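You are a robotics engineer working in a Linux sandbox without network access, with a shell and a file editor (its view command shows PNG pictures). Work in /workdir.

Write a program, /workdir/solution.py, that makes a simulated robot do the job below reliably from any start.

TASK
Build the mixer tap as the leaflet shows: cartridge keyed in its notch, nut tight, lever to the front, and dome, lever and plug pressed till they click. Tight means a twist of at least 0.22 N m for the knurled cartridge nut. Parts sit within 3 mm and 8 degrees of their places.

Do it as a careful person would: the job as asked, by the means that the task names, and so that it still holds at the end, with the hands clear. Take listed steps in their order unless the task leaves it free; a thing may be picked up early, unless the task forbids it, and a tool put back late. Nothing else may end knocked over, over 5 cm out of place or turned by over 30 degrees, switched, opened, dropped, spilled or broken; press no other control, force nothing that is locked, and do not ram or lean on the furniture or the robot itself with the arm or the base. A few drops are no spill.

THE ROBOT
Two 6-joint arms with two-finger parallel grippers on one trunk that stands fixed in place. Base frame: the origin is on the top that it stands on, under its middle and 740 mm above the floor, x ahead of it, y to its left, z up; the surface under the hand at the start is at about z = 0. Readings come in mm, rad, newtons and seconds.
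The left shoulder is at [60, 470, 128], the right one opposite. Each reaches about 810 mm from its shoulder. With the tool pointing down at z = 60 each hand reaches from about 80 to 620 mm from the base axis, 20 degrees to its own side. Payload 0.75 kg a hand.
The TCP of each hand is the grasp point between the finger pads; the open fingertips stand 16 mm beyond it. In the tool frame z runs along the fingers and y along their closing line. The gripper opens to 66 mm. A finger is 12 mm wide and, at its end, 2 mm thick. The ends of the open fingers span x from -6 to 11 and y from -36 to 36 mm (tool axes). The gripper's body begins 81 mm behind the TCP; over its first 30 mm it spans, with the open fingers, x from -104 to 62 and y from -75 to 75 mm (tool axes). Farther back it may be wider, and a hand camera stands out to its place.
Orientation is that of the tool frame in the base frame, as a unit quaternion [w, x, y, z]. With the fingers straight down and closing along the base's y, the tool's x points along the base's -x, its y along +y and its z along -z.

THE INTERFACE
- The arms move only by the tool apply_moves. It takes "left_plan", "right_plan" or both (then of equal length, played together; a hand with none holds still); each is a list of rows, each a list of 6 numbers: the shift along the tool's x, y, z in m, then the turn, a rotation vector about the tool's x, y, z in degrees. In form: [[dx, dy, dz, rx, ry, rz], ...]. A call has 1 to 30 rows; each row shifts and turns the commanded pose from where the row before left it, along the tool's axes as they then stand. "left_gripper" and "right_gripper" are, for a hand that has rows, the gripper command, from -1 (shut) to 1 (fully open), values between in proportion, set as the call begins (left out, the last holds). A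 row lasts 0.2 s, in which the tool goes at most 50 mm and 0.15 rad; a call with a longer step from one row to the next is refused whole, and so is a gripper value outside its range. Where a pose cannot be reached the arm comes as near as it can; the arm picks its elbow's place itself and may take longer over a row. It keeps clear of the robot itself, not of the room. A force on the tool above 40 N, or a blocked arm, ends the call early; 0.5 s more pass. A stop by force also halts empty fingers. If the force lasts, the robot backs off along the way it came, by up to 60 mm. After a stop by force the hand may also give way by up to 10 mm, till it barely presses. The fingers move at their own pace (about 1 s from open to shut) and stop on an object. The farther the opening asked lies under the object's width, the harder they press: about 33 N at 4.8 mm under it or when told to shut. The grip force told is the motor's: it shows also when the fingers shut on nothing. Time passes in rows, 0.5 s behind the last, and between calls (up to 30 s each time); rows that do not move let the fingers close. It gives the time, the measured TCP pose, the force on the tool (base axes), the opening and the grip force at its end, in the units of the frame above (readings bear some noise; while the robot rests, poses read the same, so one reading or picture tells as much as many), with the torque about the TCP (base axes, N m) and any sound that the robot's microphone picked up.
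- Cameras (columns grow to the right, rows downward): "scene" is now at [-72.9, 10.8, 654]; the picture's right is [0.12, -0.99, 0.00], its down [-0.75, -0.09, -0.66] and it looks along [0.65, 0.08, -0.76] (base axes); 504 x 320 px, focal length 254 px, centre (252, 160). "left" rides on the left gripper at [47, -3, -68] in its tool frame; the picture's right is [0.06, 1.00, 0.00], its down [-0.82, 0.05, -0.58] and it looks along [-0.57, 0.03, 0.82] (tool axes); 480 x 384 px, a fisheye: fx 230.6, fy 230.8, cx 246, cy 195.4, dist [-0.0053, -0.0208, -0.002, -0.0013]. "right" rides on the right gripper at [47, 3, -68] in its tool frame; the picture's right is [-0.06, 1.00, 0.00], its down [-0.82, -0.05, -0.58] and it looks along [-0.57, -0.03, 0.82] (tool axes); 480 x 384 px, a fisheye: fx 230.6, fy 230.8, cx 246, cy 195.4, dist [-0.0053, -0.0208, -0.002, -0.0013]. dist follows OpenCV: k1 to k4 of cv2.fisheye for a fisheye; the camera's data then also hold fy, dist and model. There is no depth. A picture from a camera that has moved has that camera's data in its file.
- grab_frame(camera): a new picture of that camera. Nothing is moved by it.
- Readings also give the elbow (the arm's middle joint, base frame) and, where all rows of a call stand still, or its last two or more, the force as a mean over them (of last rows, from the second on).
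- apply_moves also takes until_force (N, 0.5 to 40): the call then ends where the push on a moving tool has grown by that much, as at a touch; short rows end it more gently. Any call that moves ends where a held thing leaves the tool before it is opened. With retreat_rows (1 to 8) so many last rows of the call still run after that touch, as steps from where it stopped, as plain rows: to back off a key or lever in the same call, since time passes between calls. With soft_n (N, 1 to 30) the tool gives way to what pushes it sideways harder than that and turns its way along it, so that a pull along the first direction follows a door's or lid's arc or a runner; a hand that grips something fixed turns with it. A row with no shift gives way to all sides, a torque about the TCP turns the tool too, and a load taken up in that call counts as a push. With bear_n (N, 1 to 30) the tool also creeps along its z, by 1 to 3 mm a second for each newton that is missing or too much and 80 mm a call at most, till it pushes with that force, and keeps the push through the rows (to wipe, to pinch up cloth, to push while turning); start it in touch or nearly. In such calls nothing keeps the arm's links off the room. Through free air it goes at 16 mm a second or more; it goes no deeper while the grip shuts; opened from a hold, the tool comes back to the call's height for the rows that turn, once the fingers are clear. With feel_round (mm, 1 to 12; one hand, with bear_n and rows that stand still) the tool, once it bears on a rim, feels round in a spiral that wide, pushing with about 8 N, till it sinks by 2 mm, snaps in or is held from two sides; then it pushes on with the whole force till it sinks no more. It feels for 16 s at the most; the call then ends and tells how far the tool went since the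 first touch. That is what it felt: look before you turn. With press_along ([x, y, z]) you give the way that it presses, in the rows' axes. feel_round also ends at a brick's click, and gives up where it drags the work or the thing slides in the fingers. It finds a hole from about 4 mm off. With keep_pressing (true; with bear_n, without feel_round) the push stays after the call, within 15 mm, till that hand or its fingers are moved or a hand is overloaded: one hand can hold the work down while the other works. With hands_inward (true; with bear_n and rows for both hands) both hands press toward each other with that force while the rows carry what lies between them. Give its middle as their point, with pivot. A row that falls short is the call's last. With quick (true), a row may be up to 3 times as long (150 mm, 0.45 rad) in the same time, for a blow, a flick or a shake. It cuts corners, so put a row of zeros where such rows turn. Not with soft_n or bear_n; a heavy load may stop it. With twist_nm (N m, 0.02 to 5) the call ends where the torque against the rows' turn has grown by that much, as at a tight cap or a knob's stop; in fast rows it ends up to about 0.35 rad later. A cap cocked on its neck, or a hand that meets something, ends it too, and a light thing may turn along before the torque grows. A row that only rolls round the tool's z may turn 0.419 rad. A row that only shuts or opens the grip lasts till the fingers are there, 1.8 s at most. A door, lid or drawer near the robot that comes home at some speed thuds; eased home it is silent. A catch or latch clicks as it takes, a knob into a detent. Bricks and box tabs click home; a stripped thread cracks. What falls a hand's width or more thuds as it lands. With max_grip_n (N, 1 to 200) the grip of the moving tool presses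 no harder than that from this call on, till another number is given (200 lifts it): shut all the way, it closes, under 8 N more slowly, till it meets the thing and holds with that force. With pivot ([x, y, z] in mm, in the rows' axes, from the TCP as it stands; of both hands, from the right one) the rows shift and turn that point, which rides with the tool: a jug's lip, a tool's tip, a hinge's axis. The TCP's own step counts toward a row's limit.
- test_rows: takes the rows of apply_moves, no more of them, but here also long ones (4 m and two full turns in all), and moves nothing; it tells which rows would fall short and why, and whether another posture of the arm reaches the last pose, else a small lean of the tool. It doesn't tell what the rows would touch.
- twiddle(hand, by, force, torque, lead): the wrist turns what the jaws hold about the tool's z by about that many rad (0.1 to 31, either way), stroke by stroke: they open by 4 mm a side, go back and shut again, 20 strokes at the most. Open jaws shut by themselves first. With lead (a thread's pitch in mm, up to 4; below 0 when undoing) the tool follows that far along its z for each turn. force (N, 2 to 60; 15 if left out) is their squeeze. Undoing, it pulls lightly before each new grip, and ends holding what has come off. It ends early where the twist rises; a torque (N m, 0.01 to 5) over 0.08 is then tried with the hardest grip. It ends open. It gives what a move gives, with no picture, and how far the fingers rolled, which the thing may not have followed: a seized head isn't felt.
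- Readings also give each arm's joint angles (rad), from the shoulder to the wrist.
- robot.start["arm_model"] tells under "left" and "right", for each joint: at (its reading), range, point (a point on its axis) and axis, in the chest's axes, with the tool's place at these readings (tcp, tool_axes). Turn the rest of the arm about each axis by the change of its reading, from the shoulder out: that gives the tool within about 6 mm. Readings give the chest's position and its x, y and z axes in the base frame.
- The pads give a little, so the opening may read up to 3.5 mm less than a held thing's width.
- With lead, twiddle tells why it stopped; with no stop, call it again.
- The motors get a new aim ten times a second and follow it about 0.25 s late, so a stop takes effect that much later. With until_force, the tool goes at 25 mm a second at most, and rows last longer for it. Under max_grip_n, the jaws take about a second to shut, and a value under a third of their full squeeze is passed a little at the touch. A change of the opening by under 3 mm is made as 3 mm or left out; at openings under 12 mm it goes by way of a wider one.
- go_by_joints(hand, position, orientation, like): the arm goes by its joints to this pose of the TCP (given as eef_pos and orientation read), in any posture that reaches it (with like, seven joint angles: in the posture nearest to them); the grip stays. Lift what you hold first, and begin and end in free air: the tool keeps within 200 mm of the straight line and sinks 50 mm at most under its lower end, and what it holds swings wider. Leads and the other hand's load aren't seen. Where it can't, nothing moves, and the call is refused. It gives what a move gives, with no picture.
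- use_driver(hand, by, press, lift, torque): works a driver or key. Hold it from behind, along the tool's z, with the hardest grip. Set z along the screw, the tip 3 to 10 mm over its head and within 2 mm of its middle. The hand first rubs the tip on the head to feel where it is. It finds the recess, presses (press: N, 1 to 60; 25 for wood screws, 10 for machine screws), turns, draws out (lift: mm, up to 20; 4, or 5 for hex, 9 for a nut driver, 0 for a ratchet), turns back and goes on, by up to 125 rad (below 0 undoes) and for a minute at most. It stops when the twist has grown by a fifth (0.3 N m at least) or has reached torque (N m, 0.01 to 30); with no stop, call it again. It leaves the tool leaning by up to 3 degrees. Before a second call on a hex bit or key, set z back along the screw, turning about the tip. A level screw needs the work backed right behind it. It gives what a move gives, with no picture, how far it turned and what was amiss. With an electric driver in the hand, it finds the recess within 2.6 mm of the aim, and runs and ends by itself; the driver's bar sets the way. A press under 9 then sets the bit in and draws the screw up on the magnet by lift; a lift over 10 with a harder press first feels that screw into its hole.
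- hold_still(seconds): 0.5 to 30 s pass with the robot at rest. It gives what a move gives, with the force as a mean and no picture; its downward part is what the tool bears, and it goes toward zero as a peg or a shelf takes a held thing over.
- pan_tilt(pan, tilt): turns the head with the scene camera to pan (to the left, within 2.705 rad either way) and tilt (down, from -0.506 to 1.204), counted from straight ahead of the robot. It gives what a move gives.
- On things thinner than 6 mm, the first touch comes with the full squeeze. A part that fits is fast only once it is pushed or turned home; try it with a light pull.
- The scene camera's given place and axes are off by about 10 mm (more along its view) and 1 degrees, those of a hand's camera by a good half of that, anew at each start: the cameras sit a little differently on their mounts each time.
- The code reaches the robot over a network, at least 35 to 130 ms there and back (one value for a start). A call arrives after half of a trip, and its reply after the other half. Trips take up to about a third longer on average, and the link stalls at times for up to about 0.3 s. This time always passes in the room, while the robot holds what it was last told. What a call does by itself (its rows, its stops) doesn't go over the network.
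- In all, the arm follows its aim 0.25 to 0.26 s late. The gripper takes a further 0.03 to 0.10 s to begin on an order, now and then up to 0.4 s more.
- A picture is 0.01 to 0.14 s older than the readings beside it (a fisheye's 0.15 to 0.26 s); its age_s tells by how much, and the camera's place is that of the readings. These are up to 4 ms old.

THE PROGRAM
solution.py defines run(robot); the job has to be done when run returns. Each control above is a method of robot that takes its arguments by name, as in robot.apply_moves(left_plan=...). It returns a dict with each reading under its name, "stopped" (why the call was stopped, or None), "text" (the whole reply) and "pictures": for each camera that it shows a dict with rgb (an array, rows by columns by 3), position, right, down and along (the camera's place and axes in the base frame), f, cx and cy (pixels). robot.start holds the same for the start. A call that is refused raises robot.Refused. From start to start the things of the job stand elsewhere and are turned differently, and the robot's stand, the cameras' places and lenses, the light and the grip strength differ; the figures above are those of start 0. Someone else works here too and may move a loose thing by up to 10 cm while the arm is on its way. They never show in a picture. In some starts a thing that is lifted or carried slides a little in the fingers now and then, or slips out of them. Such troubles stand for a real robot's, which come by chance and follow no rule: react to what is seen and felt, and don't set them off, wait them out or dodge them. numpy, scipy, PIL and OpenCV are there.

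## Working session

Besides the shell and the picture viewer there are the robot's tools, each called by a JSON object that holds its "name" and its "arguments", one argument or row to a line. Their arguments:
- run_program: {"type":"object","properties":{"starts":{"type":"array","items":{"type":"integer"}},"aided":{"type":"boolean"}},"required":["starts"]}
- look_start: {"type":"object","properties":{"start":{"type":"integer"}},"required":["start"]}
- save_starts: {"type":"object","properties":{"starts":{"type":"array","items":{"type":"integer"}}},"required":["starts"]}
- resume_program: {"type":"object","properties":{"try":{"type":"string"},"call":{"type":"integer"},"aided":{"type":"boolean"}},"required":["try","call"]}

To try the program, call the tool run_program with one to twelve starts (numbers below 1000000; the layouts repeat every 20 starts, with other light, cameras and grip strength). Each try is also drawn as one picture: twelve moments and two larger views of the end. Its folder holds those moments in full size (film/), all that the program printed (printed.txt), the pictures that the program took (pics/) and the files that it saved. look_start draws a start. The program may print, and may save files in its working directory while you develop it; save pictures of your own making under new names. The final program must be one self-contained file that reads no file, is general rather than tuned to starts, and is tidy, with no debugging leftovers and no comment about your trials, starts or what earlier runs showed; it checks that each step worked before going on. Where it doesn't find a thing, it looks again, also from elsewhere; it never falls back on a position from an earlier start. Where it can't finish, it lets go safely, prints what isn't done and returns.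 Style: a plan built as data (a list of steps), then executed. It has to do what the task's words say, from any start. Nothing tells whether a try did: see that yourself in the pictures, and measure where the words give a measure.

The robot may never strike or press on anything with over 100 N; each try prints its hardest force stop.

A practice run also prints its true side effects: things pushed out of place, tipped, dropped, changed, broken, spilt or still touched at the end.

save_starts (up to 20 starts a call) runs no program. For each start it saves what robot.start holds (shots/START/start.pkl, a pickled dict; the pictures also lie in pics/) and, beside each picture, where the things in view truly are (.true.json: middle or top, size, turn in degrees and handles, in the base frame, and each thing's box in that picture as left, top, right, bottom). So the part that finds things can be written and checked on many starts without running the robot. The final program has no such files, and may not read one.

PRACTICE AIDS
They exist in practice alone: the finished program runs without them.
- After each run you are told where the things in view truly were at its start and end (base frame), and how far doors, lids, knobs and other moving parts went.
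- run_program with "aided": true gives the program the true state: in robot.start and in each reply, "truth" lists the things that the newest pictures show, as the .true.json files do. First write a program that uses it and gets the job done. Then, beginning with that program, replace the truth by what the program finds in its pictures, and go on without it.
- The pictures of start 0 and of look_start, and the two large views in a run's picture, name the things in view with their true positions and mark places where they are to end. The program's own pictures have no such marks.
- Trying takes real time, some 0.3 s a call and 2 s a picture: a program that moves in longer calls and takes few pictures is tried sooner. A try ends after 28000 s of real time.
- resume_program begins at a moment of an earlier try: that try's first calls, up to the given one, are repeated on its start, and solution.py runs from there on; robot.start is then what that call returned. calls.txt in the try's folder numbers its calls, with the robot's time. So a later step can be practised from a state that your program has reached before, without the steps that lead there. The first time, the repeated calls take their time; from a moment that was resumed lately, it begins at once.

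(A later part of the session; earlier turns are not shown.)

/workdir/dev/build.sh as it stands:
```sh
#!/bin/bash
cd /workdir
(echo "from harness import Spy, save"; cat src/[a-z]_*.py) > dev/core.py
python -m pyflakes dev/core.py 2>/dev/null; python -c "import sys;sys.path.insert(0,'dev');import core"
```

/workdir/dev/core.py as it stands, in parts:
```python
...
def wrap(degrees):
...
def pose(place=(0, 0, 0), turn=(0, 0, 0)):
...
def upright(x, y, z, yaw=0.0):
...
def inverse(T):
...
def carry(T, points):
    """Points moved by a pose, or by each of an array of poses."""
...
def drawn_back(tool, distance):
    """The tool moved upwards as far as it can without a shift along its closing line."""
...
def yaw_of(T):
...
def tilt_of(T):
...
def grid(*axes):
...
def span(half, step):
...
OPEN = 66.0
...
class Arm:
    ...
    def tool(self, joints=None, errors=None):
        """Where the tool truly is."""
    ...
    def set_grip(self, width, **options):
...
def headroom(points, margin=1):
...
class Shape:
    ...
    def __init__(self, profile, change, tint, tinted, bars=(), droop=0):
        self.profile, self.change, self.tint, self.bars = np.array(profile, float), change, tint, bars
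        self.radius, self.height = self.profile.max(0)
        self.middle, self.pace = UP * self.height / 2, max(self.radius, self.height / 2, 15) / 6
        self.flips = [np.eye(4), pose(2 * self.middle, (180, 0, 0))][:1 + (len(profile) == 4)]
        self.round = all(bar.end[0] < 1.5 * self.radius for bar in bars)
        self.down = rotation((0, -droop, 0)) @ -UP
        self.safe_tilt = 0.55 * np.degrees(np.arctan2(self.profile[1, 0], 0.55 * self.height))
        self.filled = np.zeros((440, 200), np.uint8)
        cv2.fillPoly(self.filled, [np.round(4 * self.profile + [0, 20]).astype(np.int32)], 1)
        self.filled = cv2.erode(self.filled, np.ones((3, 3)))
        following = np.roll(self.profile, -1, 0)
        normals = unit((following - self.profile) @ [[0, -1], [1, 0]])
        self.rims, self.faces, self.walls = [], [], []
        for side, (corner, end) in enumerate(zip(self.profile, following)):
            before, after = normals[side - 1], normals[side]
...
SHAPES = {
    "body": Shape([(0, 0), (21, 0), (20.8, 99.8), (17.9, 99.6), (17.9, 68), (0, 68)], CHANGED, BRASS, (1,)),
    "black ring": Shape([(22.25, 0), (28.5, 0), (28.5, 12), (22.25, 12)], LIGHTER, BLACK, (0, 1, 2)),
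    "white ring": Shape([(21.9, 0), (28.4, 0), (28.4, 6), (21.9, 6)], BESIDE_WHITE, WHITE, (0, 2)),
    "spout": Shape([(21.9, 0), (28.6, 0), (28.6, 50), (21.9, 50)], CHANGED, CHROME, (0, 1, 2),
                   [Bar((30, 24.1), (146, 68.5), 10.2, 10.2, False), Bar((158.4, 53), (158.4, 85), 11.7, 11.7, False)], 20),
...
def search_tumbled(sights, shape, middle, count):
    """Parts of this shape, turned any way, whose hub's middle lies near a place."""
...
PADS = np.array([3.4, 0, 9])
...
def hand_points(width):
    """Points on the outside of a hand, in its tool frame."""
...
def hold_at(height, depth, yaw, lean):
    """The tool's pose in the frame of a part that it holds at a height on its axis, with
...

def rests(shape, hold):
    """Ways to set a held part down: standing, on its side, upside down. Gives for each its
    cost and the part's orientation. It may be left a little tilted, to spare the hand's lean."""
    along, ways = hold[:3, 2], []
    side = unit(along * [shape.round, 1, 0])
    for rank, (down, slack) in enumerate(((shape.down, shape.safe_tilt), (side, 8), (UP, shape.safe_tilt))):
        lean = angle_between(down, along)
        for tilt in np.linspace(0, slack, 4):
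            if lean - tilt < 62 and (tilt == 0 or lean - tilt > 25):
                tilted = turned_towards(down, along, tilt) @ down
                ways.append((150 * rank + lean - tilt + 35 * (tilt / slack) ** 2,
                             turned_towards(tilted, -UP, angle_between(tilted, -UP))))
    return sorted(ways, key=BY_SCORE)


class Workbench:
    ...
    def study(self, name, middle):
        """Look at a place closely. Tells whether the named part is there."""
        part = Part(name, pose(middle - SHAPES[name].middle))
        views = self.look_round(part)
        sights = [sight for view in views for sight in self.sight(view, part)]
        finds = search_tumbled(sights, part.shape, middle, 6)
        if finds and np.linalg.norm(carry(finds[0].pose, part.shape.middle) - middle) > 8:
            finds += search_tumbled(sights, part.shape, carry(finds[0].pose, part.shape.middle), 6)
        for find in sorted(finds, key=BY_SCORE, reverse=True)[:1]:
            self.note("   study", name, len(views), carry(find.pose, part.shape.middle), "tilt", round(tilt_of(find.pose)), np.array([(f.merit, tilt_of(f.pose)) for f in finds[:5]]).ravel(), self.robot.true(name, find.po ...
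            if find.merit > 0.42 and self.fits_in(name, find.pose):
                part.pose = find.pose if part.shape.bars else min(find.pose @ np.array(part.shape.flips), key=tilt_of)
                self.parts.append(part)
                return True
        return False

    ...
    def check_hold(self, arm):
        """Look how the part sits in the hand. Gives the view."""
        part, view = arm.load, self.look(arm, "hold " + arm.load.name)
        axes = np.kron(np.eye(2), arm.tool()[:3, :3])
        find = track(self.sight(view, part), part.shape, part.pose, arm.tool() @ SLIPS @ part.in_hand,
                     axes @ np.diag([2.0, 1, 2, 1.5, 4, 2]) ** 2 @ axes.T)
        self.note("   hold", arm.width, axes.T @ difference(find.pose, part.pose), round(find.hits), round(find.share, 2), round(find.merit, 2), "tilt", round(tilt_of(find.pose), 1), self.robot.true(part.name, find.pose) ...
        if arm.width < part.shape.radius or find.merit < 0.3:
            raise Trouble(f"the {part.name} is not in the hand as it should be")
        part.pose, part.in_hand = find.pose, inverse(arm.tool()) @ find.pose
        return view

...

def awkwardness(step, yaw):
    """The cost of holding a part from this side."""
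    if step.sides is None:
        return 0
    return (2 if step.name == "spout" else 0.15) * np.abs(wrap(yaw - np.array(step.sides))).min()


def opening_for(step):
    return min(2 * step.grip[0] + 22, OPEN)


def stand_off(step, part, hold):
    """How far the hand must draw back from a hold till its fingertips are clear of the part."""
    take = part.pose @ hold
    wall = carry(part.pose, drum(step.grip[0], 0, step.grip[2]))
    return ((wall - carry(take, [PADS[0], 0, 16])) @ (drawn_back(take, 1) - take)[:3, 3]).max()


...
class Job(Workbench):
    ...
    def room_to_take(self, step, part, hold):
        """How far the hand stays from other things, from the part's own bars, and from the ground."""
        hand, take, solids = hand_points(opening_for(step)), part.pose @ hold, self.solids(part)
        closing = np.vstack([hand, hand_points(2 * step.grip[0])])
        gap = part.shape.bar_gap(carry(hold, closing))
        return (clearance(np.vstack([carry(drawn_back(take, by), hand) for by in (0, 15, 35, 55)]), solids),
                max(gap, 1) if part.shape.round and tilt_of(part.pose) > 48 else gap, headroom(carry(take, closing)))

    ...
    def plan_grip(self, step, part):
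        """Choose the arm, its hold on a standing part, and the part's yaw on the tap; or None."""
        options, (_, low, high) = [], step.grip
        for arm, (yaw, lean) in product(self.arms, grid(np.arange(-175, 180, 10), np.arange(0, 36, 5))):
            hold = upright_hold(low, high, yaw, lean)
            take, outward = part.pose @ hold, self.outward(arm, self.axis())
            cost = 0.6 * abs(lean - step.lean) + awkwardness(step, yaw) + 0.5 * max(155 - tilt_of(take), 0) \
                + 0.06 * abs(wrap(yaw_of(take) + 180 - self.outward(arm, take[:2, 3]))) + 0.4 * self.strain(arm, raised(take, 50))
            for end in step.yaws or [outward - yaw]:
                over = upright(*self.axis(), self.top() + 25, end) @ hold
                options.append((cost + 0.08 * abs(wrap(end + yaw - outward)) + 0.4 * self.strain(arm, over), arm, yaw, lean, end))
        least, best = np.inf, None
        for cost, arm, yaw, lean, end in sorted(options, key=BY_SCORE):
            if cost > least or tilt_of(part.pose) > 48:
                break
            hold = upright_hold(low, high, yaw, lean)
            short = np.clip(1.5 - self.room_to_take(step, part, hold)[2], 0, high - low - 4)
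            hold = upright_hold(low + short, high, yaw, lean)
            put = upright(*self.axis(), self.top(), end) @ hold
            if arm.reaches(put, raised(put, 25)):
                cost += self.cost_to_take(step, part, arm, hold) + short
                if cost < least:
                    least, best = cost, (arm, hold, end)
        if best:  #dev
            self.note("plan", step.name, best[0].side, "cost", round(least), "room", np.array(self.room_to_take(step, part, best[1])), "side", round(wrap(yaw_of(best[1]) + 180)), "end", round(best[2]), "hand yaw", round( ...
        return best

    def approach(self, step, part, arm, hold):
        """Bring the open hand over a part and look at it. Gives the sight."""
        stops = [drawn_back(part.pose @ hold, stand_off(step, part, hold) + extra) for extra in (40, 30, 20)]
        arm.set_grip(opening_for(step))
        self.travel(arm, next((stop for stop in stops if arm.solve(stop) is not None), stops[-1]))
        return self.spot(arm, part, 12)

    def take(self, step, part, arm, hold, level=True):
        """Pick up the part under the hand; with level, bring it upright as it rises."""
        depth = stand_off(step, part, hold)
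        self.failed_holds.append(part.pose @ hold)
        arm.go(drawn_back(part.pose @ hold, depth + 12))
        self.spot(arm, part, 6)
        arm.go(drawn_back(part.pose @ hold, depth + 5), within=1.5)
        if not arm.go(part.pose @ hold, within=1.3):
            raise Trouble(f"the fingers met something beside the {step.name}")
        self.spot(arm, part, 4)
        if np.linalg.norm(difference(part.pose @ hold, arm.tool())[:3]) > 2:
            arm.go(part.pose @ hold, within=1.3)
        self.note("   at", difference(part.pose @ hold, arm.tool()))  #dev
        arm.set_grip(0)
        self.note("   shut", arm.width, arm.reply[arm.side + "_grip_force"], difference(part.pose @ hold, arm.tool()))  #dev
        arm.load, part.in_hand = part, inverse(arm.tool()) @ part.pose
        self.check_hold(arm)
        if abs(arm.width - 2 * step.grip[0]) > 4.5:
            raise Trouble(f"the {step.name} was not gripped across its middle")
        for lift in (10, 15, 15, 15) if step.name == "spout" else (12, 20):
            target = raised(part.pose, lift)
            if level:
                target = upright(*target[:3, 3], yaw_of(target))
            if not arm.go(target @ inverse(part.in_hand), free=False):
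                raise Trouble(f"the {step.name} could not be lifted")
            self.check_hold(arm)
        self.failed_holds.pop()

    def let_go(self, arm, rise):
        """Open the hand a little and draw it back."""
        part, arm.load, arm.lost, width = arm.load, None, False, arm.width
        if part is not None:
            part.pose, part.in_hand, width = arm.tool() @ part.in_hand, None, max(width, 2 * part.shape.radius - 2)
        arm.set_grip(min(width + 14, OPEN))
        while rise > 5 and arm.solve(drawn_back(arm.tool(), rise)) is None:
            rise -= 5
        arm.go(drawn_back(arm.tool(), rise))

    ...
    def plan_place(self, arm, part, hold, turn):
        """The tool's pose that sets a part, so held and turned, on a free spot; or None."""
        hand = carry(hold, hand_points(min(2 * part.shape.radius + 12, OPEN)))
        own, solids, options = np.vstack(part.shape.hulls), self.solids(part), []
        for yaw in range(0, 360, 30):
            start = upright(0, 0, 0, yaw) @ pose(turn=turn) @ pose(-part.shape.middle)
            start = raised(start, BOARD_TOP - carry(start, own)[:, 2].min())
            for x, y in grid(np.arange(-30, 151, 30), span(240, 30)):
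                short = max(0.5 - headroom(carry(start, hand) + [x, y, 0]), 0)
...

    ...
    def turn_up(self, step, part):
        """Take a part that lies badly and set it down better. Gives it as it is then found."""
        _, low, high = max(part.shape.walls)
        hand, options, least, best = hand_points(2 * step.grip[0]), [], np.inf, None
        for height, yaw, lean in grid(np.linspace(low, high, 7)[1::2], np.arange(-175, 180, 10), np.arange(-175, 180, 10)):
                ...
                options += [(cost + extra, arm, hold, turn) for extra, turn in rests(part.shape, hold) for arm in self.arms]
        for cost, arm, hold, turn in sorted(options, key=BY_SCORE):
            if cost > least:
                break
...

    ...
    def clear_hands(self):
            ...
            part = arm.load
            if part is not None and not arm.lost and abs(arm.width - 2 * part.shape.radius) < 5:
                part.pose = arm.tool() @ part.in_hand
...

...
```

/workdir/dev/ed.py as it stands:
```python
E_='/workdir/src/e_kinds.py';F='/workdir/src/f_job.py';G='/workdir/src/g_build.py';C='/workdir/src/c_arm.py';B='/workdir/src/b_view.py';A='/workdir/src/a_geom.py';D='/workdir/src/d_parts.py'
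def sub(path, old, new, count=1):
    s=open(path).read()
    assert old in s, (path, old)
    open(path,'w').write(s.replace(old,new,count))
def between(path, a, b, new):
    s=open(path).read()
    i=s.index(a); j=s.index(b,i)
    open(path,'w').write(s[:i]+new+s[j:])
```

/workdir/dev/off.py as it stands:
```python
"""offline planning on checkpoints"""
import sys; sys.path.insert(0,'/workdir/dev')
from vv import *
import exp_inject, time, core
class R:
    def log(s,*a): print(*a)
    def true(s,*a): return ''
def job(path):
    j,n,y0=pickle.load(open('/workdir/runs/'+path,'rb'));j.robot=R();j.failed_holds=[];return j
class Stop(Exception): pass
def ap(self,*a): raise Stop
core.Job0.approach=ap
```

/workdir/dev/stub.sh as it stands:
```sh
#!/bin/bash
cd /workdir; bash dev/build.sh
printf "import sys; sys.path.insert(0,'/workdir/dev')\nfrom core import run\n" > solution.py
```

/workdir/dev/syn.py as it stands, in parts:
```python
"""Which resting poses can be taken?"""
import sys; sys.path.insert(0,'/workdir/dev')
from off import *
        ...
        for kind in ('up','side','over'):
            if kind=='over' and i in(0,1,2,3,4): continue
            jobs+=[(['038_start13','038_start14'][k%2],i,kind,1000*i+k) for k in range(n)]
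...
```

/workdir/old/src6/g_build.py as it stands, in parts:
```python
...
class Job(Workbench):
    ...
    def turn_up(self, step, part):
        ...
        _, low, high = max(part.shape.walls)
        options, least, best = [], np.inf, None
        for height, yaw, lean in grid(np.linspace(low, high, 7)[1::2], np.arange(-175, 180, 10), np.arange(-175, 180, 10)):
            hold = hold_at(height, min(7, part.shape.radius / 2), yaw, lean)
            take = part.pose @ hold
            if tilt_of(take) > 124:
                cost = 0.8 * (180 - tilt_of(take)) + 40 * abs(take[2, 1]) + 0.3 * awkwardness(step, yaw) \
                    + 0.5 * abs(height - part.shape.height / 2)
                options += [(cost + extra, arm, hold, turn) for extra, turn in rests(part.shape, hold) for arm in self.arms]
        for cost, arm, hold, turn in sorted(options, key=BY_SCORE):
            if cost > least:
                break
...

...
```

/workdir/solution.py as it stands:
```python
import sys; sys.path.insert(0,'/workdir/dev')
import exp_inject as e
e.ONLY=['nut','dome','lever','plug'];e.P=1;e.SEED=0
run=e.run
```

```bash
cd /workdir; cat > /tmp/e.py <<'E'
import sys; sys.path.insert(0,'/workdir/dev')
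from ed import *
sub(F,'''        finds = search_tumbled(sights, part.shape, middle, 6)
        if finds and np.linalg.norm(carry(finds[0].pose, part.shape.middle) - middle) > 8:
            finds += search_tumbled(sights, part.shape, carry(finds[0].pose, part.shape.middle), 6)
''','''        count = 150 if part.shape.radius < 10 else 8  # only a close fit tells a small part's poses apart
        finds = search_tumbled(sights, part.shape, middle, count)
        if finds and np.linalg.norm(carry(finds[0].pose, part.shape.middle) - middle) > 3 * part.shape.pace - 4:
            finds += search_tumbled(sights, part.shape, carry(finds[0].pose, part.shape.middle), count)
''')
sub(F,'''def rests(shape, hold):''','''def all_holds(shape):
    """Holds across a part's wall from any direction, and by the rims of its two ends."""
    _, low, high = max(shape.walls)
    for height, yaw, lean in grid(np.linspace(low, high, 7)[1::2], np.arange(-175, 180, 10), np.arange(-175, 180, 10)):
        yield hold_at(height, min(7, shape.radius / 2), yaw, lean)
    for yaw, roll, lean in grid(np.arange(0, 360, 15), [-90, 90], span(30, 15)) if shape.height < OPEN - 10 else ():
        rim = upright(*shape.middle, yaw) @ pose((shape.radius - 3, 0, 0), (0, -90, 0))
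        yield rim @ upright(0, 0, 0, roll) @ pose(turn=(0, lean, 0)) @ pose((-PADS[0], 0, -10))


def breadth(shape, hold):
    """How wide a part is between the pads."""
    return shape.height if abs(hold[2, 1]) > 0.7 else 2 * max(shape.walls)[0]


def opening_for(shape, hold):
    return min(breadth(shape, hold) + 22, OPEN)


def rests(shape, hold):''')
between(G,'def opening_for(step):','def stand_off','')
sub(G,"hand_points(opening_for(step)), part.pose @ hold","hand_points(opening_for(part.shape, hold)), part.pose @ hold")
sub(G,"closing = np.vstack([hand, hand_points(2 * step.grip[0])])","closing = np.vstack([hand, hand_points(breadth(part.shape, hold))])")
sub(G,"arm.set_grip(opening_for(step))","arm.set_grip(opening_for(part.shape, hold))")
sub(G,"abs(arm.width - 2 * step.grip[0]) > 4.5","abs(arm.width - breadth(part.shape, hold)) > 4.5")
sub(G,'''            part.pose, part.in_hand, width = arm.tool() @ part.in_hand, None, max(width, 2 * part.shape.radius - 2)
''','''            width = max(width, breadth(part.shape, inverse(part.in_hand)) - 2)
            part.pose, part.in_hand = arm.tool() @ part.in_hand, None
''')
sub(G,"hand_points(min(2 * part.shape.radius + 12, OPEN))","hand_points(min(breadth(part.shape, hold) + 12, OPEN))")
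sub(G,"abs(arm.width - 2 * part.shape.radius) < 5:","arm.width > breadth(part.shape, inverse(part.in_hand)) / 2:")
sub(F,"if arm.width < part.shape.radius or find.merit < 0.3:","if arm.width < breadth(part.shape, inverse(part.in_hand)) / 2 or find.merit < 0.3:")
between(G,'''        _, low, high = max(part.shape.walls)
        hand, options''','''        for cost, arm, hold, turn in sorted''','''        options, least, best = [], np.inf, None
        for hold in all_holds(part.shape):
            take = part.pose @ hold
            if tilt_of(take) > 122:
                short = np.clip(1 - headroom(carry(take, hand_points(breadth(part.shape, hold)))), 0, 3)
                cost = 0.8 * (180 - tilt_of(take)) + 40 * abs(take[2, 1]) + 0.3 * awkwardness(step, yaw_of(hold @ upright(0, 0, 0, 90)) + 90) \\
                    + 0.5 * abs(carry(hold, PADS)[2] - part.shape.height / 2) + 2 * short
                hold = inverse(part.pose) @ drawn_back(take, short)
                options += [(cost + extra, arm, hold, turn) for extra, turn in rests(part.shape, hold) for arm in self.arms]
''')
E
python /tmp/e.py; bash dev/build.sh; python - <<'E'
import sys; sys.path.insert(0,'/workdir/dev')
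from vv import *
for y in (0,30,-125,175):
    for l in (10,120,-60):
        h=hold_at(20,5,y,l);print(y,l,round(wrap(yaw_of(h @ upright(0, 0, 0, 90)) + 90)),end=' | ')
print()
for h in list(all_holds(SHAPES['dome']))[-240:][:10:2]: print(h[:3,:].round(2).tolist(),carry(h,[3.4,0,16]))
E
```

```text
0 10 -180 | 0 120 -180 | 0 -60 -180 | 30 10 -150 | 30 120 -150 | 30 -60 -150 | -125 10 55 | -125 120 55 | -125 -60 55 | 175 10 -5 | 175 120 -5 | 175 -60 -5 | 
[[-0.5, 0.0, -0.87, 36.41], [-0.87, 0.0, 0.5, -2.06], [0.0, 1.0, 0.0, 23.05]] [20.85  3.   23.05]
[[0.0, 0.0, -1.0, 36.05], [-1.0, 0.0, 0.0, 3.4], [0.0, 1.0, 0.0, 23.05]] [20.05  0.   23.05]
[[0.5, 0.0, -0.87, 33.01], [-0.87, 0.0, -0.5, 7.94], [0.0, 1.0, 0.0, 23.05]] [20.85 -3.   23.05]
[[-0.26, -0.0, -0.97, 36.59], [0.97, 0.0, -0.26, -0.7], [0.0, -1.0, 0.0, 23.05]] [20.25 -1.55 23.05]
[[0.26, -0.0, -0.97, 34.83], [0.97, 0.0, 0.26, -5.87], [0.0, -1.0, 0.0, 23.05]] [20.25  1.55 23.05]
```

```bash
cd /workdir; cat > /tmp/e.py <<'E'
import sys; sys.path.insert(0,'/workdir/dev')
from ed import *
between(G,'def awkwardness(','def stand_off','''def awkwardness(step, hold):
    """The cost of holding a part from this side."""
    if step.sides is None:
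        return 0
    side = np.degrees(np.arctan2(-hold[0, 1], hold[1, 1]))
    return (2 if step.name == "spout" else 0.15) * np.abs(wrap(side - np.array(step.sides))).min()


''')
sub(G,"awkwardness(step, yaw_of(hold @ upright(0, 0, 0, 90)) + 90)","awkwardness(step, hold)")
sub(G,"awkwardness(step, yaw) + 0.5","awkwardness(step, hold) + 0.5")
E
python /tmp/e.py; bash dev/build.sh; sed -i "s/if kind=='over' and i in(0,1,2,3,4): continue/if kind=='over' and i in(0,1,2,3,4) or len(sys.argv)>3 and kind not in sys.argv[3]: continue/" dev/syn.py; time python dev/syn.py 24 2,4,6,7,8 side
```

```text
('spout', 'side') t120 t119 t115 t191 t129 t110 t110 t110 t153 t109 t110 t110 t148 t114 t126 t114 t142 t113 t156 t116 t110 t117 t121 t128 | max s 12.3
('cartridge', 'side') NONE[-2,-115,29] t134 t85 t82 t103 t111 t114 t144 NONE[-132,34,17] t118 t99 t86 t94 t93 t174 t92 t82 t124 t90 t95 t93 t109 t111 NONE[-2,-109,29] | max s 20.2
('dome', 'side') t85 t77 t85 t81 t78 t115 t78 t84 t79 t89 t80 t86 t90 t82 t90 t79 t96 t81 t82 t113 t77 t77 t98 t77 | max s 5.8
('lever', 'side') t116 t94 t104 t94 t101 t105 t117 t101 t119 t94 t131 t94 t105 t94 t96 t105 t94 t122 t94 t137 t94 t94 t94 t108 | max s 5.0
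('plug', 'side') t87 t92 t93 t102 t87 t96 t86 t198 t86 NONE[-108,28,9] t97 t152 t94 t79 t81 t90 t83 t86 t180 t94 t98 t167 t162 t99 | max s 19.5
real	3m49.171s
user	7m22.411s
sys	0m12.238s
```

```bash
cd /workdir; cat > /tmp/e.py <<'E'
import sys; sys.path.insert(0,'/workdir/dev')
from ed import *
sub(F,"            if lean - tilt < 62 and (tilt == 0 or lean - tilt > 25):","            if lean - tilt < 62 and (tilt == 0 or lean - tilt > 25) and abs(down @ hold[:3, 1]) < 0.85:")
sub(E_,"self.safe_tilt = 0.55 * np.degrees","self.safe_tilt = (0.55 if self.round else 0.4) * np.degrees")
E
python /tmp/e.py; bash dev/build.sh; time python dev/syn.py 16 2,7 side,over
```

```text
('spout', 'side') t123 t189 t115 t191 t159 t120 t114 t129 t153 t109 t153 t120 t148 t129 t158 t118 | max s 10.8
('lever', 'side') t188 t112 t136 t151 t118 t162 t203 t158 t191 t151 t202 t112 t119 t134 t153 t162 | max s 6.7
('lever', 'over') t269 t246 t252 t283 t254 t245 t260 t258 t246 t301 t261 t253 t263 t245 t278 t245 | max s 10.1
real	1m59.318s
user	3m45.169s
sys	0m7.093s
```

```bash
cd /workdir; bash dev/stub.sh
```

```text
(no output)
```

{"name": "run_program", "arguments": {
  "starts": [18,23,27,33,36,37],
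  "aided": true
}}

```text
start 18: the program ran to its end; ended at 892 s after 647 calls; force stops 0; side effects: none; picture: runs/039_start18/film.png
truly, at the start (base frame, mm): black base ring middle [245.0, 145.0, 26.0], turned -90.0 degrees; white slide ring middle [245.0, 240.0, 23.0], turned -90.0 degrees; white slide ring middle [330.0, 200.0, 23.0], turned -90.0 degrees; swivel spout middle [420.0, 187.0, 60.0], turned 90.0 degrees; blue tap cartridge middle [241.0, -89.0, 47.0], turned -174.0 degrees; knurled cartridge nut middle [245.0, -210.0, 22.0], turned -90.0 degrees; chrome dome middle [339.0, -111.0, 35.0], turned 8.0 degrees; tap lever middle [420.0, -93.0, 37.0], turned 0.0 degrees; red lever plug middle [343.0, -210.0, 19.0], turned -146.0 degrees; tap body middle [275.0, 10.0, 68.0], turned -90.0 degrees; tap parts board middle [330.0, 10.0, 28.0], turned -90.0 degrees; mixer tap leaflet middle [580.0, 30.0, 133.0], turned -89.0 degrees; folded blue t-shirt middle [391.0, -447.0, 29.0], turned -89.0 degrees; folded blue t-shirt middle [397.0, -443.0, 9.0], turned -91.0 degrees; blue work t-shirt middle [378.0, 479.0, 54.0], its own corners (two of the hem, then the upper outer ends) [[467.0, 449.0, 2.0], [418.0, 468.0, 1.0], [481.0, 540.0, 16.0], [451.0, 522.0, 5.0]], the middle of its top edge [349.0, 484.0, 98.0], 10% lying open
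truly, at the end (base frame, mm): black base ring middle [276.0, 11.0, 30.0], turned -124.0 degrees; white slide ring middle [276.0, 10.0, 95.0], turned -89.0 degrees; white slide ring middle [276.0, 11.0, 39.0], turned -124.0 degrees; swivel spout middle [274.0, -61.0, 84.0], turned -91.0 degrees; chrome dome middle [275.0, 11.0, 122.0], turned 33.0 degrees; tap lever middle [238.0, 11.0, 167.0], turned -91.0 degrees; red lever plug middle [275.0, 10.0, 173.0], turned -121.0 degrees; blue work t-shirt middle [378.0, 479.0, 54.0], its own corners (two of the hem, then the upper outer ends) [[467.0, 449.0, 2.0], [418.0, 468.0, 1.0], [481.0, 540.0, 16.0], [451.0, 522.0, 5.0]], the middle of its top edge [349.0, 484.0, 98.0], 10% lying open; folded blue t-shirt middle [391.0, -447.0, 29.0], turned -89.0 degrees; folded blue t-shirt middle [397.0, -443.0, 9.0], turned -91.0 degrees; tap body middle [275.0, 11.0, 68.0], turned -90.0 degrees; tap parts board middle [330.0, 10.0, 28.0], turned -90.0 degrees
black ring: the black ring is no longer where it was
cartridge: the cartridge is no longer where it was
plug: the plug is no longer where it was

start 23: the program ran to its end; ended at 664 s after 510 calls; force stops 0; side effects: none; picture: runs/039_start23/film.png
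truly, at the start (base frame, mm): black base ring middle [245.0, 145.0, 26.0], turned -90.0 degrees; white slide ring middle [245.0, 240.0, 23.0], turned -90.0 degrees; white slide ring middle [330.0, 200.0, 23.0], turned -90.0 degrees; swivel spout middle [420.0, 187.0, 60.0], turned 90.0 degrees; blue tap cartridge middle [244.0, -116.0, 47.0], turned -55.0 degrees; knurled cartridge nut middle [245.0, -210.0, 22.0], turned -90.0 degrees; chrome dome middle [318.0, -103.0, 35.0], turned -108.0 degrees; tap lever middle [420.0, -93.0, 37.0], turned 0.0 degrees; red lever plug middle [330.0, -215.0, 19.0], turned -90.0 degrees; tap body middle [275.0, 10.0, 68.0], turned -90.0 degrees; tap parts board middle [330.0, 10.0, 28.0], turned -90.0 degrees; mixer tap leaflet middle [642.0, 113.0, 133.0], turned -90.0 degrees; blue work t-shirt middle [378.0, 479.0, 54.0], its own corners (two of the hem, then the upper outer ends) [[467.0, 449.0, 2.0], [418.0, 468.0, 1.0], [481.0, 540.0, 16.0], [451.0, 522.0, 5.0]], the middle of its top edge [349.0, 484.0, 98.0], 10% lying open; folded blue t-shirt middle [391.0, -447.0, 29.0], turned -89.0 degrees; folded blue t-shirt middle [397.0, -443.0, 9.0], turned -91.0 degrees
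truly, at the end (base frame, mm): black base ring middle [274.0, 10.0, 30.0], turned -89.0 degrees; white slide ring middle [275.0, 9.0, 95.0], turned -81.0 degrees; white slide ring middle [274.0, 9.0, 39.0], turned -89.0 degrees; swivel spout middle [275.0, -61.0, 84.0], turned -90.0 degrees; chrome dome middle [274.0, 10.0, 122.0], turned -97.0 degrees; tap lever middle [237.0, 10.0, 167.0], turned -89.0 degrees; red lever plug middle [274.0, 10.0, 173.0], turned -68.0 degrees; blue work t-shirt middle [378.0, 479.0, 54.0], its own corners (two of the hem, then the upper outer ends) [[467.0, 449.0, 2.0], [418.0, 468.0, 1.0], [481.0, 540.0, 16.0], [451.0, 522.0, 5.0]], the middle of its top edge [349.0, 484.0, 98.0], 10% lying open; folded blue t-shirt middle [391.0, -447.0, 29.0], turned -89.0 degrees; folded blue t-shirt middle [397.0, -443.0, 9.0], turned -91.0 degrees; tap body middle [274.0, 10.0, 68.0], turned -90.0 degrees; tap parts board middle [330.0, 10.0, 28.0], turned -90.0 degrees

start 27: the program ran to its end; ended at 616 s after 466 calls; force stops 0; side effects: none; picture: runs/039_start27/film.png
truly, at the start (base frame, mm): black base ring middle [245.0, 95.0, 26.0], turned -90.0 degrees; white slide ring middle [245.0, 190.0, 23.0], turned -90.0 degrees; white slide ring middle [330.0, 150.0, 23.0], turned -90.0 degrees; swivel spout middle [420.0, 137.0, 60.0], turned 90.0 degrees; blue tap cartridge middle [244.0, -166.0, 47.0], turned -55.0 degrees; knurled cartridge nut middle [228.0, -249.0, 22.0], turned 44.0 degrees; chrome dome middle [330.0, -175.0, 35.0], turned -90.0 degrees; tap lever middle [420.0, -143.0, 37.0], turned 0.0 degrees; red lever plug middle [332.0, -238.0, 19.0], turned -143.0 degrees; tap body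 middle [275.0, -40.0, 68.0], turned -90.0 degrees; tap parts board middle [330.0, -40.0, 28.0], turned -90.0 degrees; mixer tap leaflet middle [578.0, 61.0, 133.0], turned -90.0 degrees; folded blue t-shirt middle [391.0, -497.0, 29.0], turned -89.0 degrees; folded blue t-shirt middle [397.0, -493.0, 9.0], turned -91.0 degrees; blue work t-shirt middle [378.0, 429.0, 54.0], its own corners (two of the hem, then the upper outer ends) [[467.0, 399.0, 2.0], [418.0, 418.0, 1.0], [481.0, 490.0, 16.0], [451.0, 472.0, 5.0]], the middle of its top edge [348.0, 434.0, 98.0], 10% lying open
truly, at the end (base frame, mm): black base ring middle [275.0, -40.0, 30.0], turned -97.0 degrees; white slide ring middle [275.0, -41.0, 95.0], turned -80.0 degrees; white slide ring middle [274.0, -41.0, 39.0], turned -67.0 degrees; swivel spout middle [274.0, -112.0, 84.0], turned -90.0 degrees; blue tap cartridge middle [273.0, -40.0, 126.0], turned -90.0 degrees; knurled cartridge nut middle [275.0, -40.0, 125.0], turned 46.0 degrees; chrome dome middle [275.0, -40.0, 122.0], turned -73.0 degrees; tap lever middle [238.0, -41.0, 167.0], turned -89.0 degrees; red lever plug middle [275.0, -40.0, 173.0], turned -115.0 degrees; blue work t-shirt middle [378.0, 429.0, 54.0], its own corners (two of the hem, then the upper outer ends) [[467.0, 399.0, 2.0], [418.0, 418.0, 1.0], [481.0, 490.0, 16.0], [451.0, 472.0, 5.0]], the middle of its top edge [348.0, 434.0, 98.0], 10% lying open; folded blue t-shirt middle [391.0, -497.0, 29.0], turned -89.0 degrees; folded blue t-shirt middle [397.0, -493.0, 9.0], turned -91.0 degrees; tap body middle [275.0, -40.0, 68.0], turned -90.0 degrees; tap parts board middle [330.0, -40.0, 28.0], turned -90.0 degrees; mixer tap leaflet middle [578.0, 61.0, 133.0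], turned -90.0 degrees

start 33: the program ran to its end; ended at 886 s after 658 calls; force stops 0; side effects: none; picture: runs/039_start33/film.png
truly, at the start (base frame, mm): black base ring middle [245.0, 195.0, 26.0], turned -90.0 degrees; white slide ring middle [245.0, 290.0, 23.0], turned -90.0 degrees; white slide ring middle [330.0, 250.0, 23.0], turned -90.0 degrees; swivel spout middle [420.0, 237.0, 60.0], turned 90.0 degrees; blue tap cartridge middle [244.0, -66.0, 47.0], turned -55.0 degrees; knurled cartridge nut middle [245.0, -160.0, 22.0], turned -90.0 degrees; chrome dome middle [330.0, -75.0, 35.0], turned -90.0 degrees; tap lever middle [420.0, -43.0, 37.0], turned 0.0 degrees; red lever plug middle [330.0, -165.0, 19.0], turned -90.0 degrees; tap body middle [275.0, 60.0, 68.0], turned -90.0 degrees; tap parts board middle [330.0, 60.0, 28.0], turned -90.0 degrees; folded blue t-shirt middle [391.0, -397.0, 29.0], turned -89.0 degrees; folded blue t-shirt middle [397.0, -393.0, 9.0], turned -91.0 degrees; mixer tap leaflet middle [622.0, 80.0, 133.0], turned -89.0 degrees; blue work t-shirt middle [378.0, 529.0, 54.0], its own corners (two of the hem, then the upper outer ends) [[467.0, 499.0, 2.0], [418.0, 518.0, 1.0], [481.0, 590.0, 16.0], [451.0, 572.0, 5.0]], the middle of its top edge [349.0, 534.0, 98.0], 10% lying open
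truly, at the end (base frame, mm): black base ring middle [275.0, 59.0, 30.0], turned -93.0 degrees; white slide ring middle [275.0, 58.0, 95.0], turned -86.0 degrees; white slide ring middle [275.0, 59.0, 39.0], turned -93.0 degrees; swivel spout middle [273.0, -12.0, 84.0], turned -91.0 degrees; chrome dome middle [275.0, 59.0, 122.0], turned -80.0 degrees; tap lever middle [238.0, 59.0, 167.0], turned -90.0 degrees; red lever plug middle [275.0, 59.0, 173.0], turned -65.0 degrees; blue work t-shirt middle [378.0, 529.0, 54.0], its own corners (two of the hem, then the upper outer ends) [[467.0, 499.0, 2.0], [418.0, 518.0, 1.0], [481.0, 590.0, 16.0], [451.0, 572.0, 5.0]], the middle of its top edge [349.0, 534.0, 98.0], 10% lying open; folded blue t-shirt middle [391.0, -397.0, 29.0], turned -89.0 degrees; folded blue t-shirt middle [397.0, -393.0, 9.0], turned -91.0 degrees; tap body middle [275.0, 59.0, 68.0], turned -90.0 degrees; tap parts board middle [330.0, 60.0, 28.0], turned -90.0 degrees
cartridge: the cartridge does not go on

start 36: the program ran to its end; ended at 1273 s after 742 calls; force stops 0; side effects: none; picture: runs/039_start36/film.png
truly, at the start (base frame, mm): black base ring middle [245.0, 95.0, 26.0], turned -90.0 degrees; white slide ring middle [245.0, 190.0, 23.0], turned -90.0 degrees; white slide ring middle [330.0, 150.0, 23.0], turned -90.0 degrees; swivel spout middle [420.0, 137.0, 60.0], turned 90.0 degrees; blue tap cartridge middle [244.0, -166.0, 47.0], turned -55.0 degrees; knurled cartridge nut middle [245.0, -260.0, 22.0], turned -90.0 degrees; chrome dome middle [330.0, -175.0, 35.0], turned -90.0 degrees; tap lever middle [420.0, -125.0, 31.0], turned -159.0 degrees; red lever plug middle [324.0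, -280.0, 19.0], turned 50.0 degrees; tap body middle [275.0, -40.0, 68.0], turned -90.0 degrees; tap parts board middle [330.0, -40.0, 28.0], turned -90.0 degrees; folded blue t-shirt middle [391.0, -497.0, 29.0], turned -89.0 degrees; folded blue t-shirt middle [397.0, -493.0, 9.0], turned -91.0 degrees; mixer tap leaflet middle [636.0, 37.0, 133.0], turned -82.0 degrees; blue work t-shirt middle [378.0, 429.0, 54.0], its own corners (two of the hem, then the upper outer ends) [[467.0, 399.0, 2.0], [418.0, 418.0, 1.0], [481.0, 490.0, 16.0], [451.0, 472.0, 5.0]], the middle of its top edge [348.0, 434.0, 98.0], 10% lying open
truly, at the end (base frame, mm): black base ring middle [269.0, -27.0, 30.0], turned -96.0 degrees; white slide ring middle [241.0, 202.0, 23.0], turned -90.0 degrees; white slide ring middle [326.0, 162.0, 23.0], turned -90.0 degrees; swivel spout middle [416.0, 148.0, 60.0], turned 90.0 degrees; blue tap cartridge middle [237.0, -154.0, 47.0], turned -55.0 degrees; knurled cartridge nut middle [238.0, -248.0, 22.0], turned -90.0 degrees; chrome dome middle [324.0, -163.0, 35.0], turned -90.0 degrees; tap lever middle [414.0, -113.0, 31.0], turned -159.0 degrees; red lever plug middle [317.0, -268.0, 19.0], turned 50.0 degrees; blue work t-shirt middle [378.0, 429.0, 54.0], its own corners (two of the hem, then the upper outer ends) [[467.0, 399.0, 2.0], [418.0, 418.0, 1.0], [481.0, 490.0, 16.0], [451.0, 472.0, 5.0]], the middle of its top edge [348.0, 434.0, 98.0], 10% lying open; folded blue t-shirt middle [391.0, -497.0, 29.0], turned -89.0 degrees; folded blue t-shirt middle [397.0, -493.0, 9.0], turned -91.0 degrees; tap body middle [269.0, -27.0, 68.0], turned -91.0 degrees; tap parts board middle [324.0, -28.0, 28.0], turned -90.0 degrees
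black ring: the black ring is not on the tap
black ring: the black ring is no longer where it was
black ring: the black ring is no longer where it was
black ring: the black ring is no longer where it was
black ring: the black ring is no longer where it was
black ring: the black ring is no longer where it was
black ring: the black ring is no longer where it was
black ring: the black ring is no longer where it was
Stopped: the black ring could not be fitted. Not done: black ring, white ring, spout, white ring, cartridge, nut, dome, lever, plug, pointing the spout

start 37: the program ran to its end; ended at 678 s after 492 calls; force stops 0; side effects: none; picture: runs/039_start37/film.png
truly, at the start (base frame, mm): black base ring middle [245.0, 145.0, 26.0], turned -90.0 degrees; white slide ring middle [245.0, 240.0, 23.0], turned -90.0 degrees; white slide ring middle [330.0, 200.0, 23.0], turned -90.0 degrees; swivel spout middle [434.0, 164.0, 57.0], turned -103.0 degrees; blue tap cartridge middle [244.0, -116.0, 47.0], turned -55.0 degrees; knurled cartridge nut middle [245.0, -210.0, 22.0], turned -90.0 degrees; chrome dome middle [348.0, -133.0, 35.0], turned -180.0 degrees; tap lever middle [420.0, -93.0, 37.0], turned 0.0 degrees; red lever plug middle [330.0, -215.0, 19.0], turned -90.0 degrees; tap body middle [275.0, 10.0, 68.0], turned -90.0 degrees; tap parts board middle [330.0, 10.0, 28.0], turned -90.0 degrees; mixer tap leaflet middle [613.0, -8.0, 133.0], turned -90.0 degrees; folded blue t-shirt middle [391.0, -447.0, 29.0], turned -89.0 degrees; blue work t-shirt middle [378.0, 479.0, 54.0], its own corners (two of the hem, then the upper outer ends) [[467.0, 449.0, 2.0], [418.0, 468.0, 1.0], [481.0, 540.0, 16.0], [451.0, 522.0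, 5.0]], the middle of its top edge [349.0, 484.0, 98.0], 10% lying open; folded blue t-shirt middle [397.0, -443.0, 9.0], turned -91.0 degrees
truly, at the end (base frame, mm): black base ring middle [275.0, 10.0, 30.0], turned -92.0 degrees; white slide ring middle [276.0, 10.0, 95.0], turned -94.0 degrees; white slide ring middle [275.0, 10.0, 39.0], turned -92.0 degrees; swivel spout middle [273.0, -61.0, 84.0], turned -91.0 degrees; chrome dome middle [275.0, 10.0, 122.0], turned -167.0 degrees; tap lever middle [238.0, 10.0, 167.0], turned -90.0 degrees; red lever plug middle [275.0, 11.0, 173.0], turned -69.0 degrees; blue work t-shirt middle [378.0, 479.0, 54.0], its own corners (two of the hem, then the upper outer ends) [[467.0, 449.0, 2.0], [418.0, 468.0, 1.0], [481.0, 540.0, 16.0], [451.0, 522.0, 5.0]], the middle of its top edge [349.0, 484.0, 98.0], 10% lying open; folded blue t-shirt middle [391.0, -447.0, 29.0], turned -89.0 degrees; folded blue t-shirt middle [397.0, -443.0, 9.0], turned -91.0 degrees; tap body middle [275.0, 10.0, 68.0], turned -90.0 degrees; tap parts board middle [330.0, 10.0, 28.0], turned -90.0 degrees
```

```bash
cd /workdir; grep -n "" runs/039_start36/log.txt | sed -n '/CHECKPOINT step0/,$p' | cut -c1-190 | head -75
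```

```text
33:[34 42s] CHECKPOINT step0 call 34
34:[34 42s] plan black ring left cost 5 room [8.9   inf 6.45] side -65 end -1 hand yaw -66 lean 20
35:[35 64s] route right [ -40. -330.  260.] room 119 top 260
36:[37 68s] route left [-31.78 134.65  88.61] room 113 top 261
37:[40 74s] look 13 spot black ring (71, 0.76) [ 1.4  -0.21  0.36  0.01 -0.    0.11]
38:[40 74s]    spot [-29.49 134.85  19.04] [ 0.67 -0.34 -1.12  0.05  0.23  0.35] 56 0.51 0.5 | ERR [ 0.4 -0.3 -1. ] tilt 0
39:[40 74s]    key 0 | ERR [ 0.4 -0.3 -1. ] tilt 0
40:[42 75s] look 14 spot black ring (62, 0.77) [0.11 0.22 0.17 0.06 0.04 0.01]
41:[42 75s]    spot [-29.05 134.42  19.42] [ 0.44 -0.43  0.38 -0.39  0.   -0.36] 57 0.52 0.51 | ERR [ 0.9 -0.7 -0.6] tilt 0
42:[45 78s] look 15 spot black ring (53, 0.66) [-0.1   0.09  0.01  0.06  0.04  0.01]
43:[45 78s]    spot [-29.17 134.85  20.25] [-0.12  0.43  0.84 -0.49  0.14 -0.26] 49 0.48 0.46 | ERR [ 0.8 -0.2  0.3] tilt 0
44:[45 78s]    at [-0.7   0.54  0.12 -0.63  0.09  0.02]
45:[46 79s]    shut 55.4 32.7 [-1.02  0.77  0.7  -0.3   0.34  0.1 ]
46:[47 79s] look 16 hold black ring (54, 0.73) [0.11 0.15 0.01 0.02 0.02 0.01]
47:[47 79s]    hold 55.4 [-2.73  0.71  3.21  0.21 -2.29 -0.14] 47 0.51 0.5 tilt 2.4 | ERR [ 2.  -2.8 -1.9] tilt 0
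48:[49 80s] look 17 hold black ring (47, 0.72) [ 0.03 -0.05 -0.05  0.    0.01 -0.01]
49:[49 80s]    hold 55.4 [ 0.52 -0.26 -0.88 -0.16  0.32  0.09] 52 0.56 0.54 tilt 0.5 | ERR [ 1.  -2.4 -1. ] tilt 2
50:[51 82s] look 18 hold black ring (55, 0.77) [-0.02 -0.04  0.04  0.02  0.01 -0.01]
51:[51 82s]    hold 55.4 [ 0.39  0.18 -0.56  0.33  0.16 -0.19] 60 0.65 0.63 tilt 0.6 | ERR [ 1.6 -1.6 -1. ] tilt 2
52:[51 82s] route left [ -0.54   0.82 163.77] room 21 top 164
53:[53 85s] look 19 hold black ring (106, 0.77) [-0.41 -0.13 -0.17 -0.01  0.08  0.05]
54:[53 85s]    hold 55.4 [ 1.24  0.02 -2.03  0.33  1.47 -0.19] 58 0.64 0.62 tilt 1.6 | ERR [0.3 0.8 0.5] tilt 1
55:[53 85s]    axis body [ 0.1   0.07 24.94] 68 0.68
56:[56 88s] look 20 hold black ring (100, 0.76) [-0.02 -0.14 -0.07  0.02 -0.    0.05]
57:[56 88s]    hold 55.4 [-0.26  0.08  0.37  0.14 -0.1  -0.09] 61 0.67 0.65 tilt 0.3 | ERR [-0.1  0.1  0.3] tilt 0
58:[56 88s]    axis body [ 0.01  0.44 24.51] 56 0.69
59:[57 89s]     over [  0.07  -0.55 127.71] tilt 0.5 yaw -1.3 F [ 3.57 -8.21  1.5 ] w 55.4
60:[58 90s]     down 119 [  0.07   0.56 120.21] tilt 0.3 yaw -1.5 F [ 0.59 -3.2   2.6 ] w 55.4
61:[59 90s]     down 112 [  0.29  -0.72 112.36] tilt 0.1 yaw -1.1 F [ 0.6 -0.8  2.2] w 55.4
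62:[60 90s] look 21 hold black ring (100, 0.78) [-0.02 -0.17  0.04  0.04 -0.01  0.02]
63:[60 90s]    hold 55.4 [-2.1   0.07  4.5  -0.17 -3.36  0.1 ] 37 0.55 0.53 tilt 3.5 | ERR [ 1.7 -3.1 -2.2] tilt 0
64:[61 92s]     down 98 [  1.2   -2.08 102.28] tilt 1.0 yaw -1.3 F [0.01 3.1  0.3 ] w 55.3
65:[62 93s]     down 98 [ 0.74 -1.34 99.86] tilt 0.3 yaw -1.4 F [-0.6  1.2 -0.2] w 54.7
66:[63 94s]     down 70 [ 0.78 -1.32 72.23] tilt 0.2 yaw -1.6 F [ 2.78 -6.41  4.9 ] w 54.7
67:[64 95s]     down 70 [ 0.75 -1.2  71.37] tilt 0.3 yaw -1.2 F [  4.26 -10.42   4.1 ] w 54.7
68:[65 96s]     down 48 [ 0.51 -1.45 51.03] tilt 0.4 yaw -1.4 F [ 2.87 -7.61  4.5 ] w 54.5
69:[66 97s]     down 48 [ 0.68 -1.17 50.14] tilt 0.5 yaw -1.7 F [  4.06 -11.22   5.1 ] w 54.5
70:[69 100s] look 22 hold black ring (64, 0.76) [ 0.07 -0.21 -0.18 -0.03  0.01 -0.02]
71:[69 100s]    hold 54.5 [-4.04 -0.44 -3.25  0.35 10.95 -0.27] 15 0.57 0.51 tilt 10.6 | ERR [ 3.  -5.6  1.2] tilt 0
72:[69 100s]    axis body [-0.14  0.62 24.83] 62 0.52
73:[74 106s]     over [ 1.26 -4.26 58.24] tilt 1.1 yaw -1.5 F [  6.05 -11.72   5.6 ] w 54.5
74:[75 106s]     down 48 [ 1.32 -4.37 55.42] tilt 1.0 yaw -1.5 F [  7.55 -12.23   8.1 ] w 54.5
75:[76 108s]     down 48 [ 1.   -4.2  54.52] tilt 1.1 yaw -1.6 F [  6.34 -15.72   8.  ] w 54.5
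76:[79 110s] look 23 hold black ring False [ 0.01  0.05  0.03 -0.01 -0.01 -0.01]
77:[79 110s]    hold 54.5 [-4.56  0.2   8.12 -1.17 10.68  1.35] 11 0.41 0.37 tilt 11.1 | ERR [  6.  -13.2  -3.5] tilt 2
78:[79 110s]    axis body [-0.28  1.86 25.43] 19 0.27
79:[84 116s]     over [-0.15  0.04 57.78] tilt 1.1 yaw -1.5 F [ 2.66 -9.31 -1.9 ] w 54.5
80:[85 117s]     down 48 [-0.08  0.41 50.54] tilt 0.1 yaw -1.3 F [-4.78  3.92  1.2 ] w 54.5
81:[86 118s]     down 48 [ 0.18 -0.26 46.71] tilt 0.2 yaw -1.7 F [-4.78  5.32  2.7 ] w 54.5
82:[89 120s] look 24 check black ring False [ 0.03  0.09  0.06 -0.02 -0.02 -0.02]
83:[89 120s]    inspect black ring [ -0.21   0.59 100.74] tilt 0.6 yaw -1.7 23 0.36 [0.3  0.22 0.27 0.3  0.29 0.28 0.34 0.34 0.29 0.25] | ERR [  5.7 -12.4  76.7] tilt 0
84:[89 120s] route left [-40. 330. 260.] room 109 top 260
85:[91 126s] route right [-46.73   3.32 200.61] room 120 top 262
86:[94 132s] look 25 survey (86, 0.43) [ 3.4  -0.23  1.09  0.   -0.06  0.24]
87:[94 132s] route right [-22.37 -40.35 200.61] room 59 top 202
88:[96 135s] look 26 survey (56, 0.43) [ 1.41  0.29  0.07 -0.02 -0.17 -0.11]
89:[96 135s] route right [ 27.5  -36.73 200.61] room 60 top 203
90:[99 139s] look 27 survey (67, 0.52) [ 0.49  0.16 -0.58 -0.09  0.06  0.11]
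91:[99 139s]    inspect black ring [-2.32  1.09 52.99] tilt 2.5 yaw -1.7 42 0.23 [0.19 0.2  0.21 0.22 0.17 0.17 0.16 0.16 0.13 0.12] | ERR [  3.4 -11.9  29. ] tilt 0
92:[99 139s] TROUBLE black ring the black ring is not on the tap
93:[101 142s] route right [ -40. -330.  260.] room 117 top 260
94:[103 148s] route left [-40. 330. 260.] room 114 top 260
95:[105 150s] route left [-10. 190. 220.] room 114 top 261
96:[108 153s] look 28 survey (97, 0.54) [ 1.28 -0.41 -0.23  0.04 -0.57  0.33]
97:[108 153s] route left [110. 190. 200.] room 104 top 222
98:[111 156s] look 29 survey (41, 0.51) [-0.12  0.29  0.32 -0.09  0.14 -0.09]
99:[111 156s] route left [ 80. 230. 200.] room 81 top 200
100:[113 160s] look 30 survey (77, 0.6) [ 0.32 -0.26 -0.24  0.11 -0.19  0.08]
101:[113 160s] route left [ 70.  90. 200.] room 59 top 200
102:[115 162s] look 31 survey (80, 0.59) [ 0.21 -0.02 -0.21 -0.02 -0.24  0.06]
103:[115 162s] route left [-20.  70. 210.] room 68 top 210
104:[117 164s] look 32 survey (102, 0.46) [ 0.76 -0.1  -0.09  0.05 -0.04 -0.06]
105:[117 164s] route left [-40. 330. 260.] room 114 top 260
106:[119 168s] route right [ -10. -190.  220.] room 133 top 262
107:[122 171s] look 33 survey (78, 0.42) [ 0.96  0.34  0.17 -0.08 -0.5  -0.37]
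```

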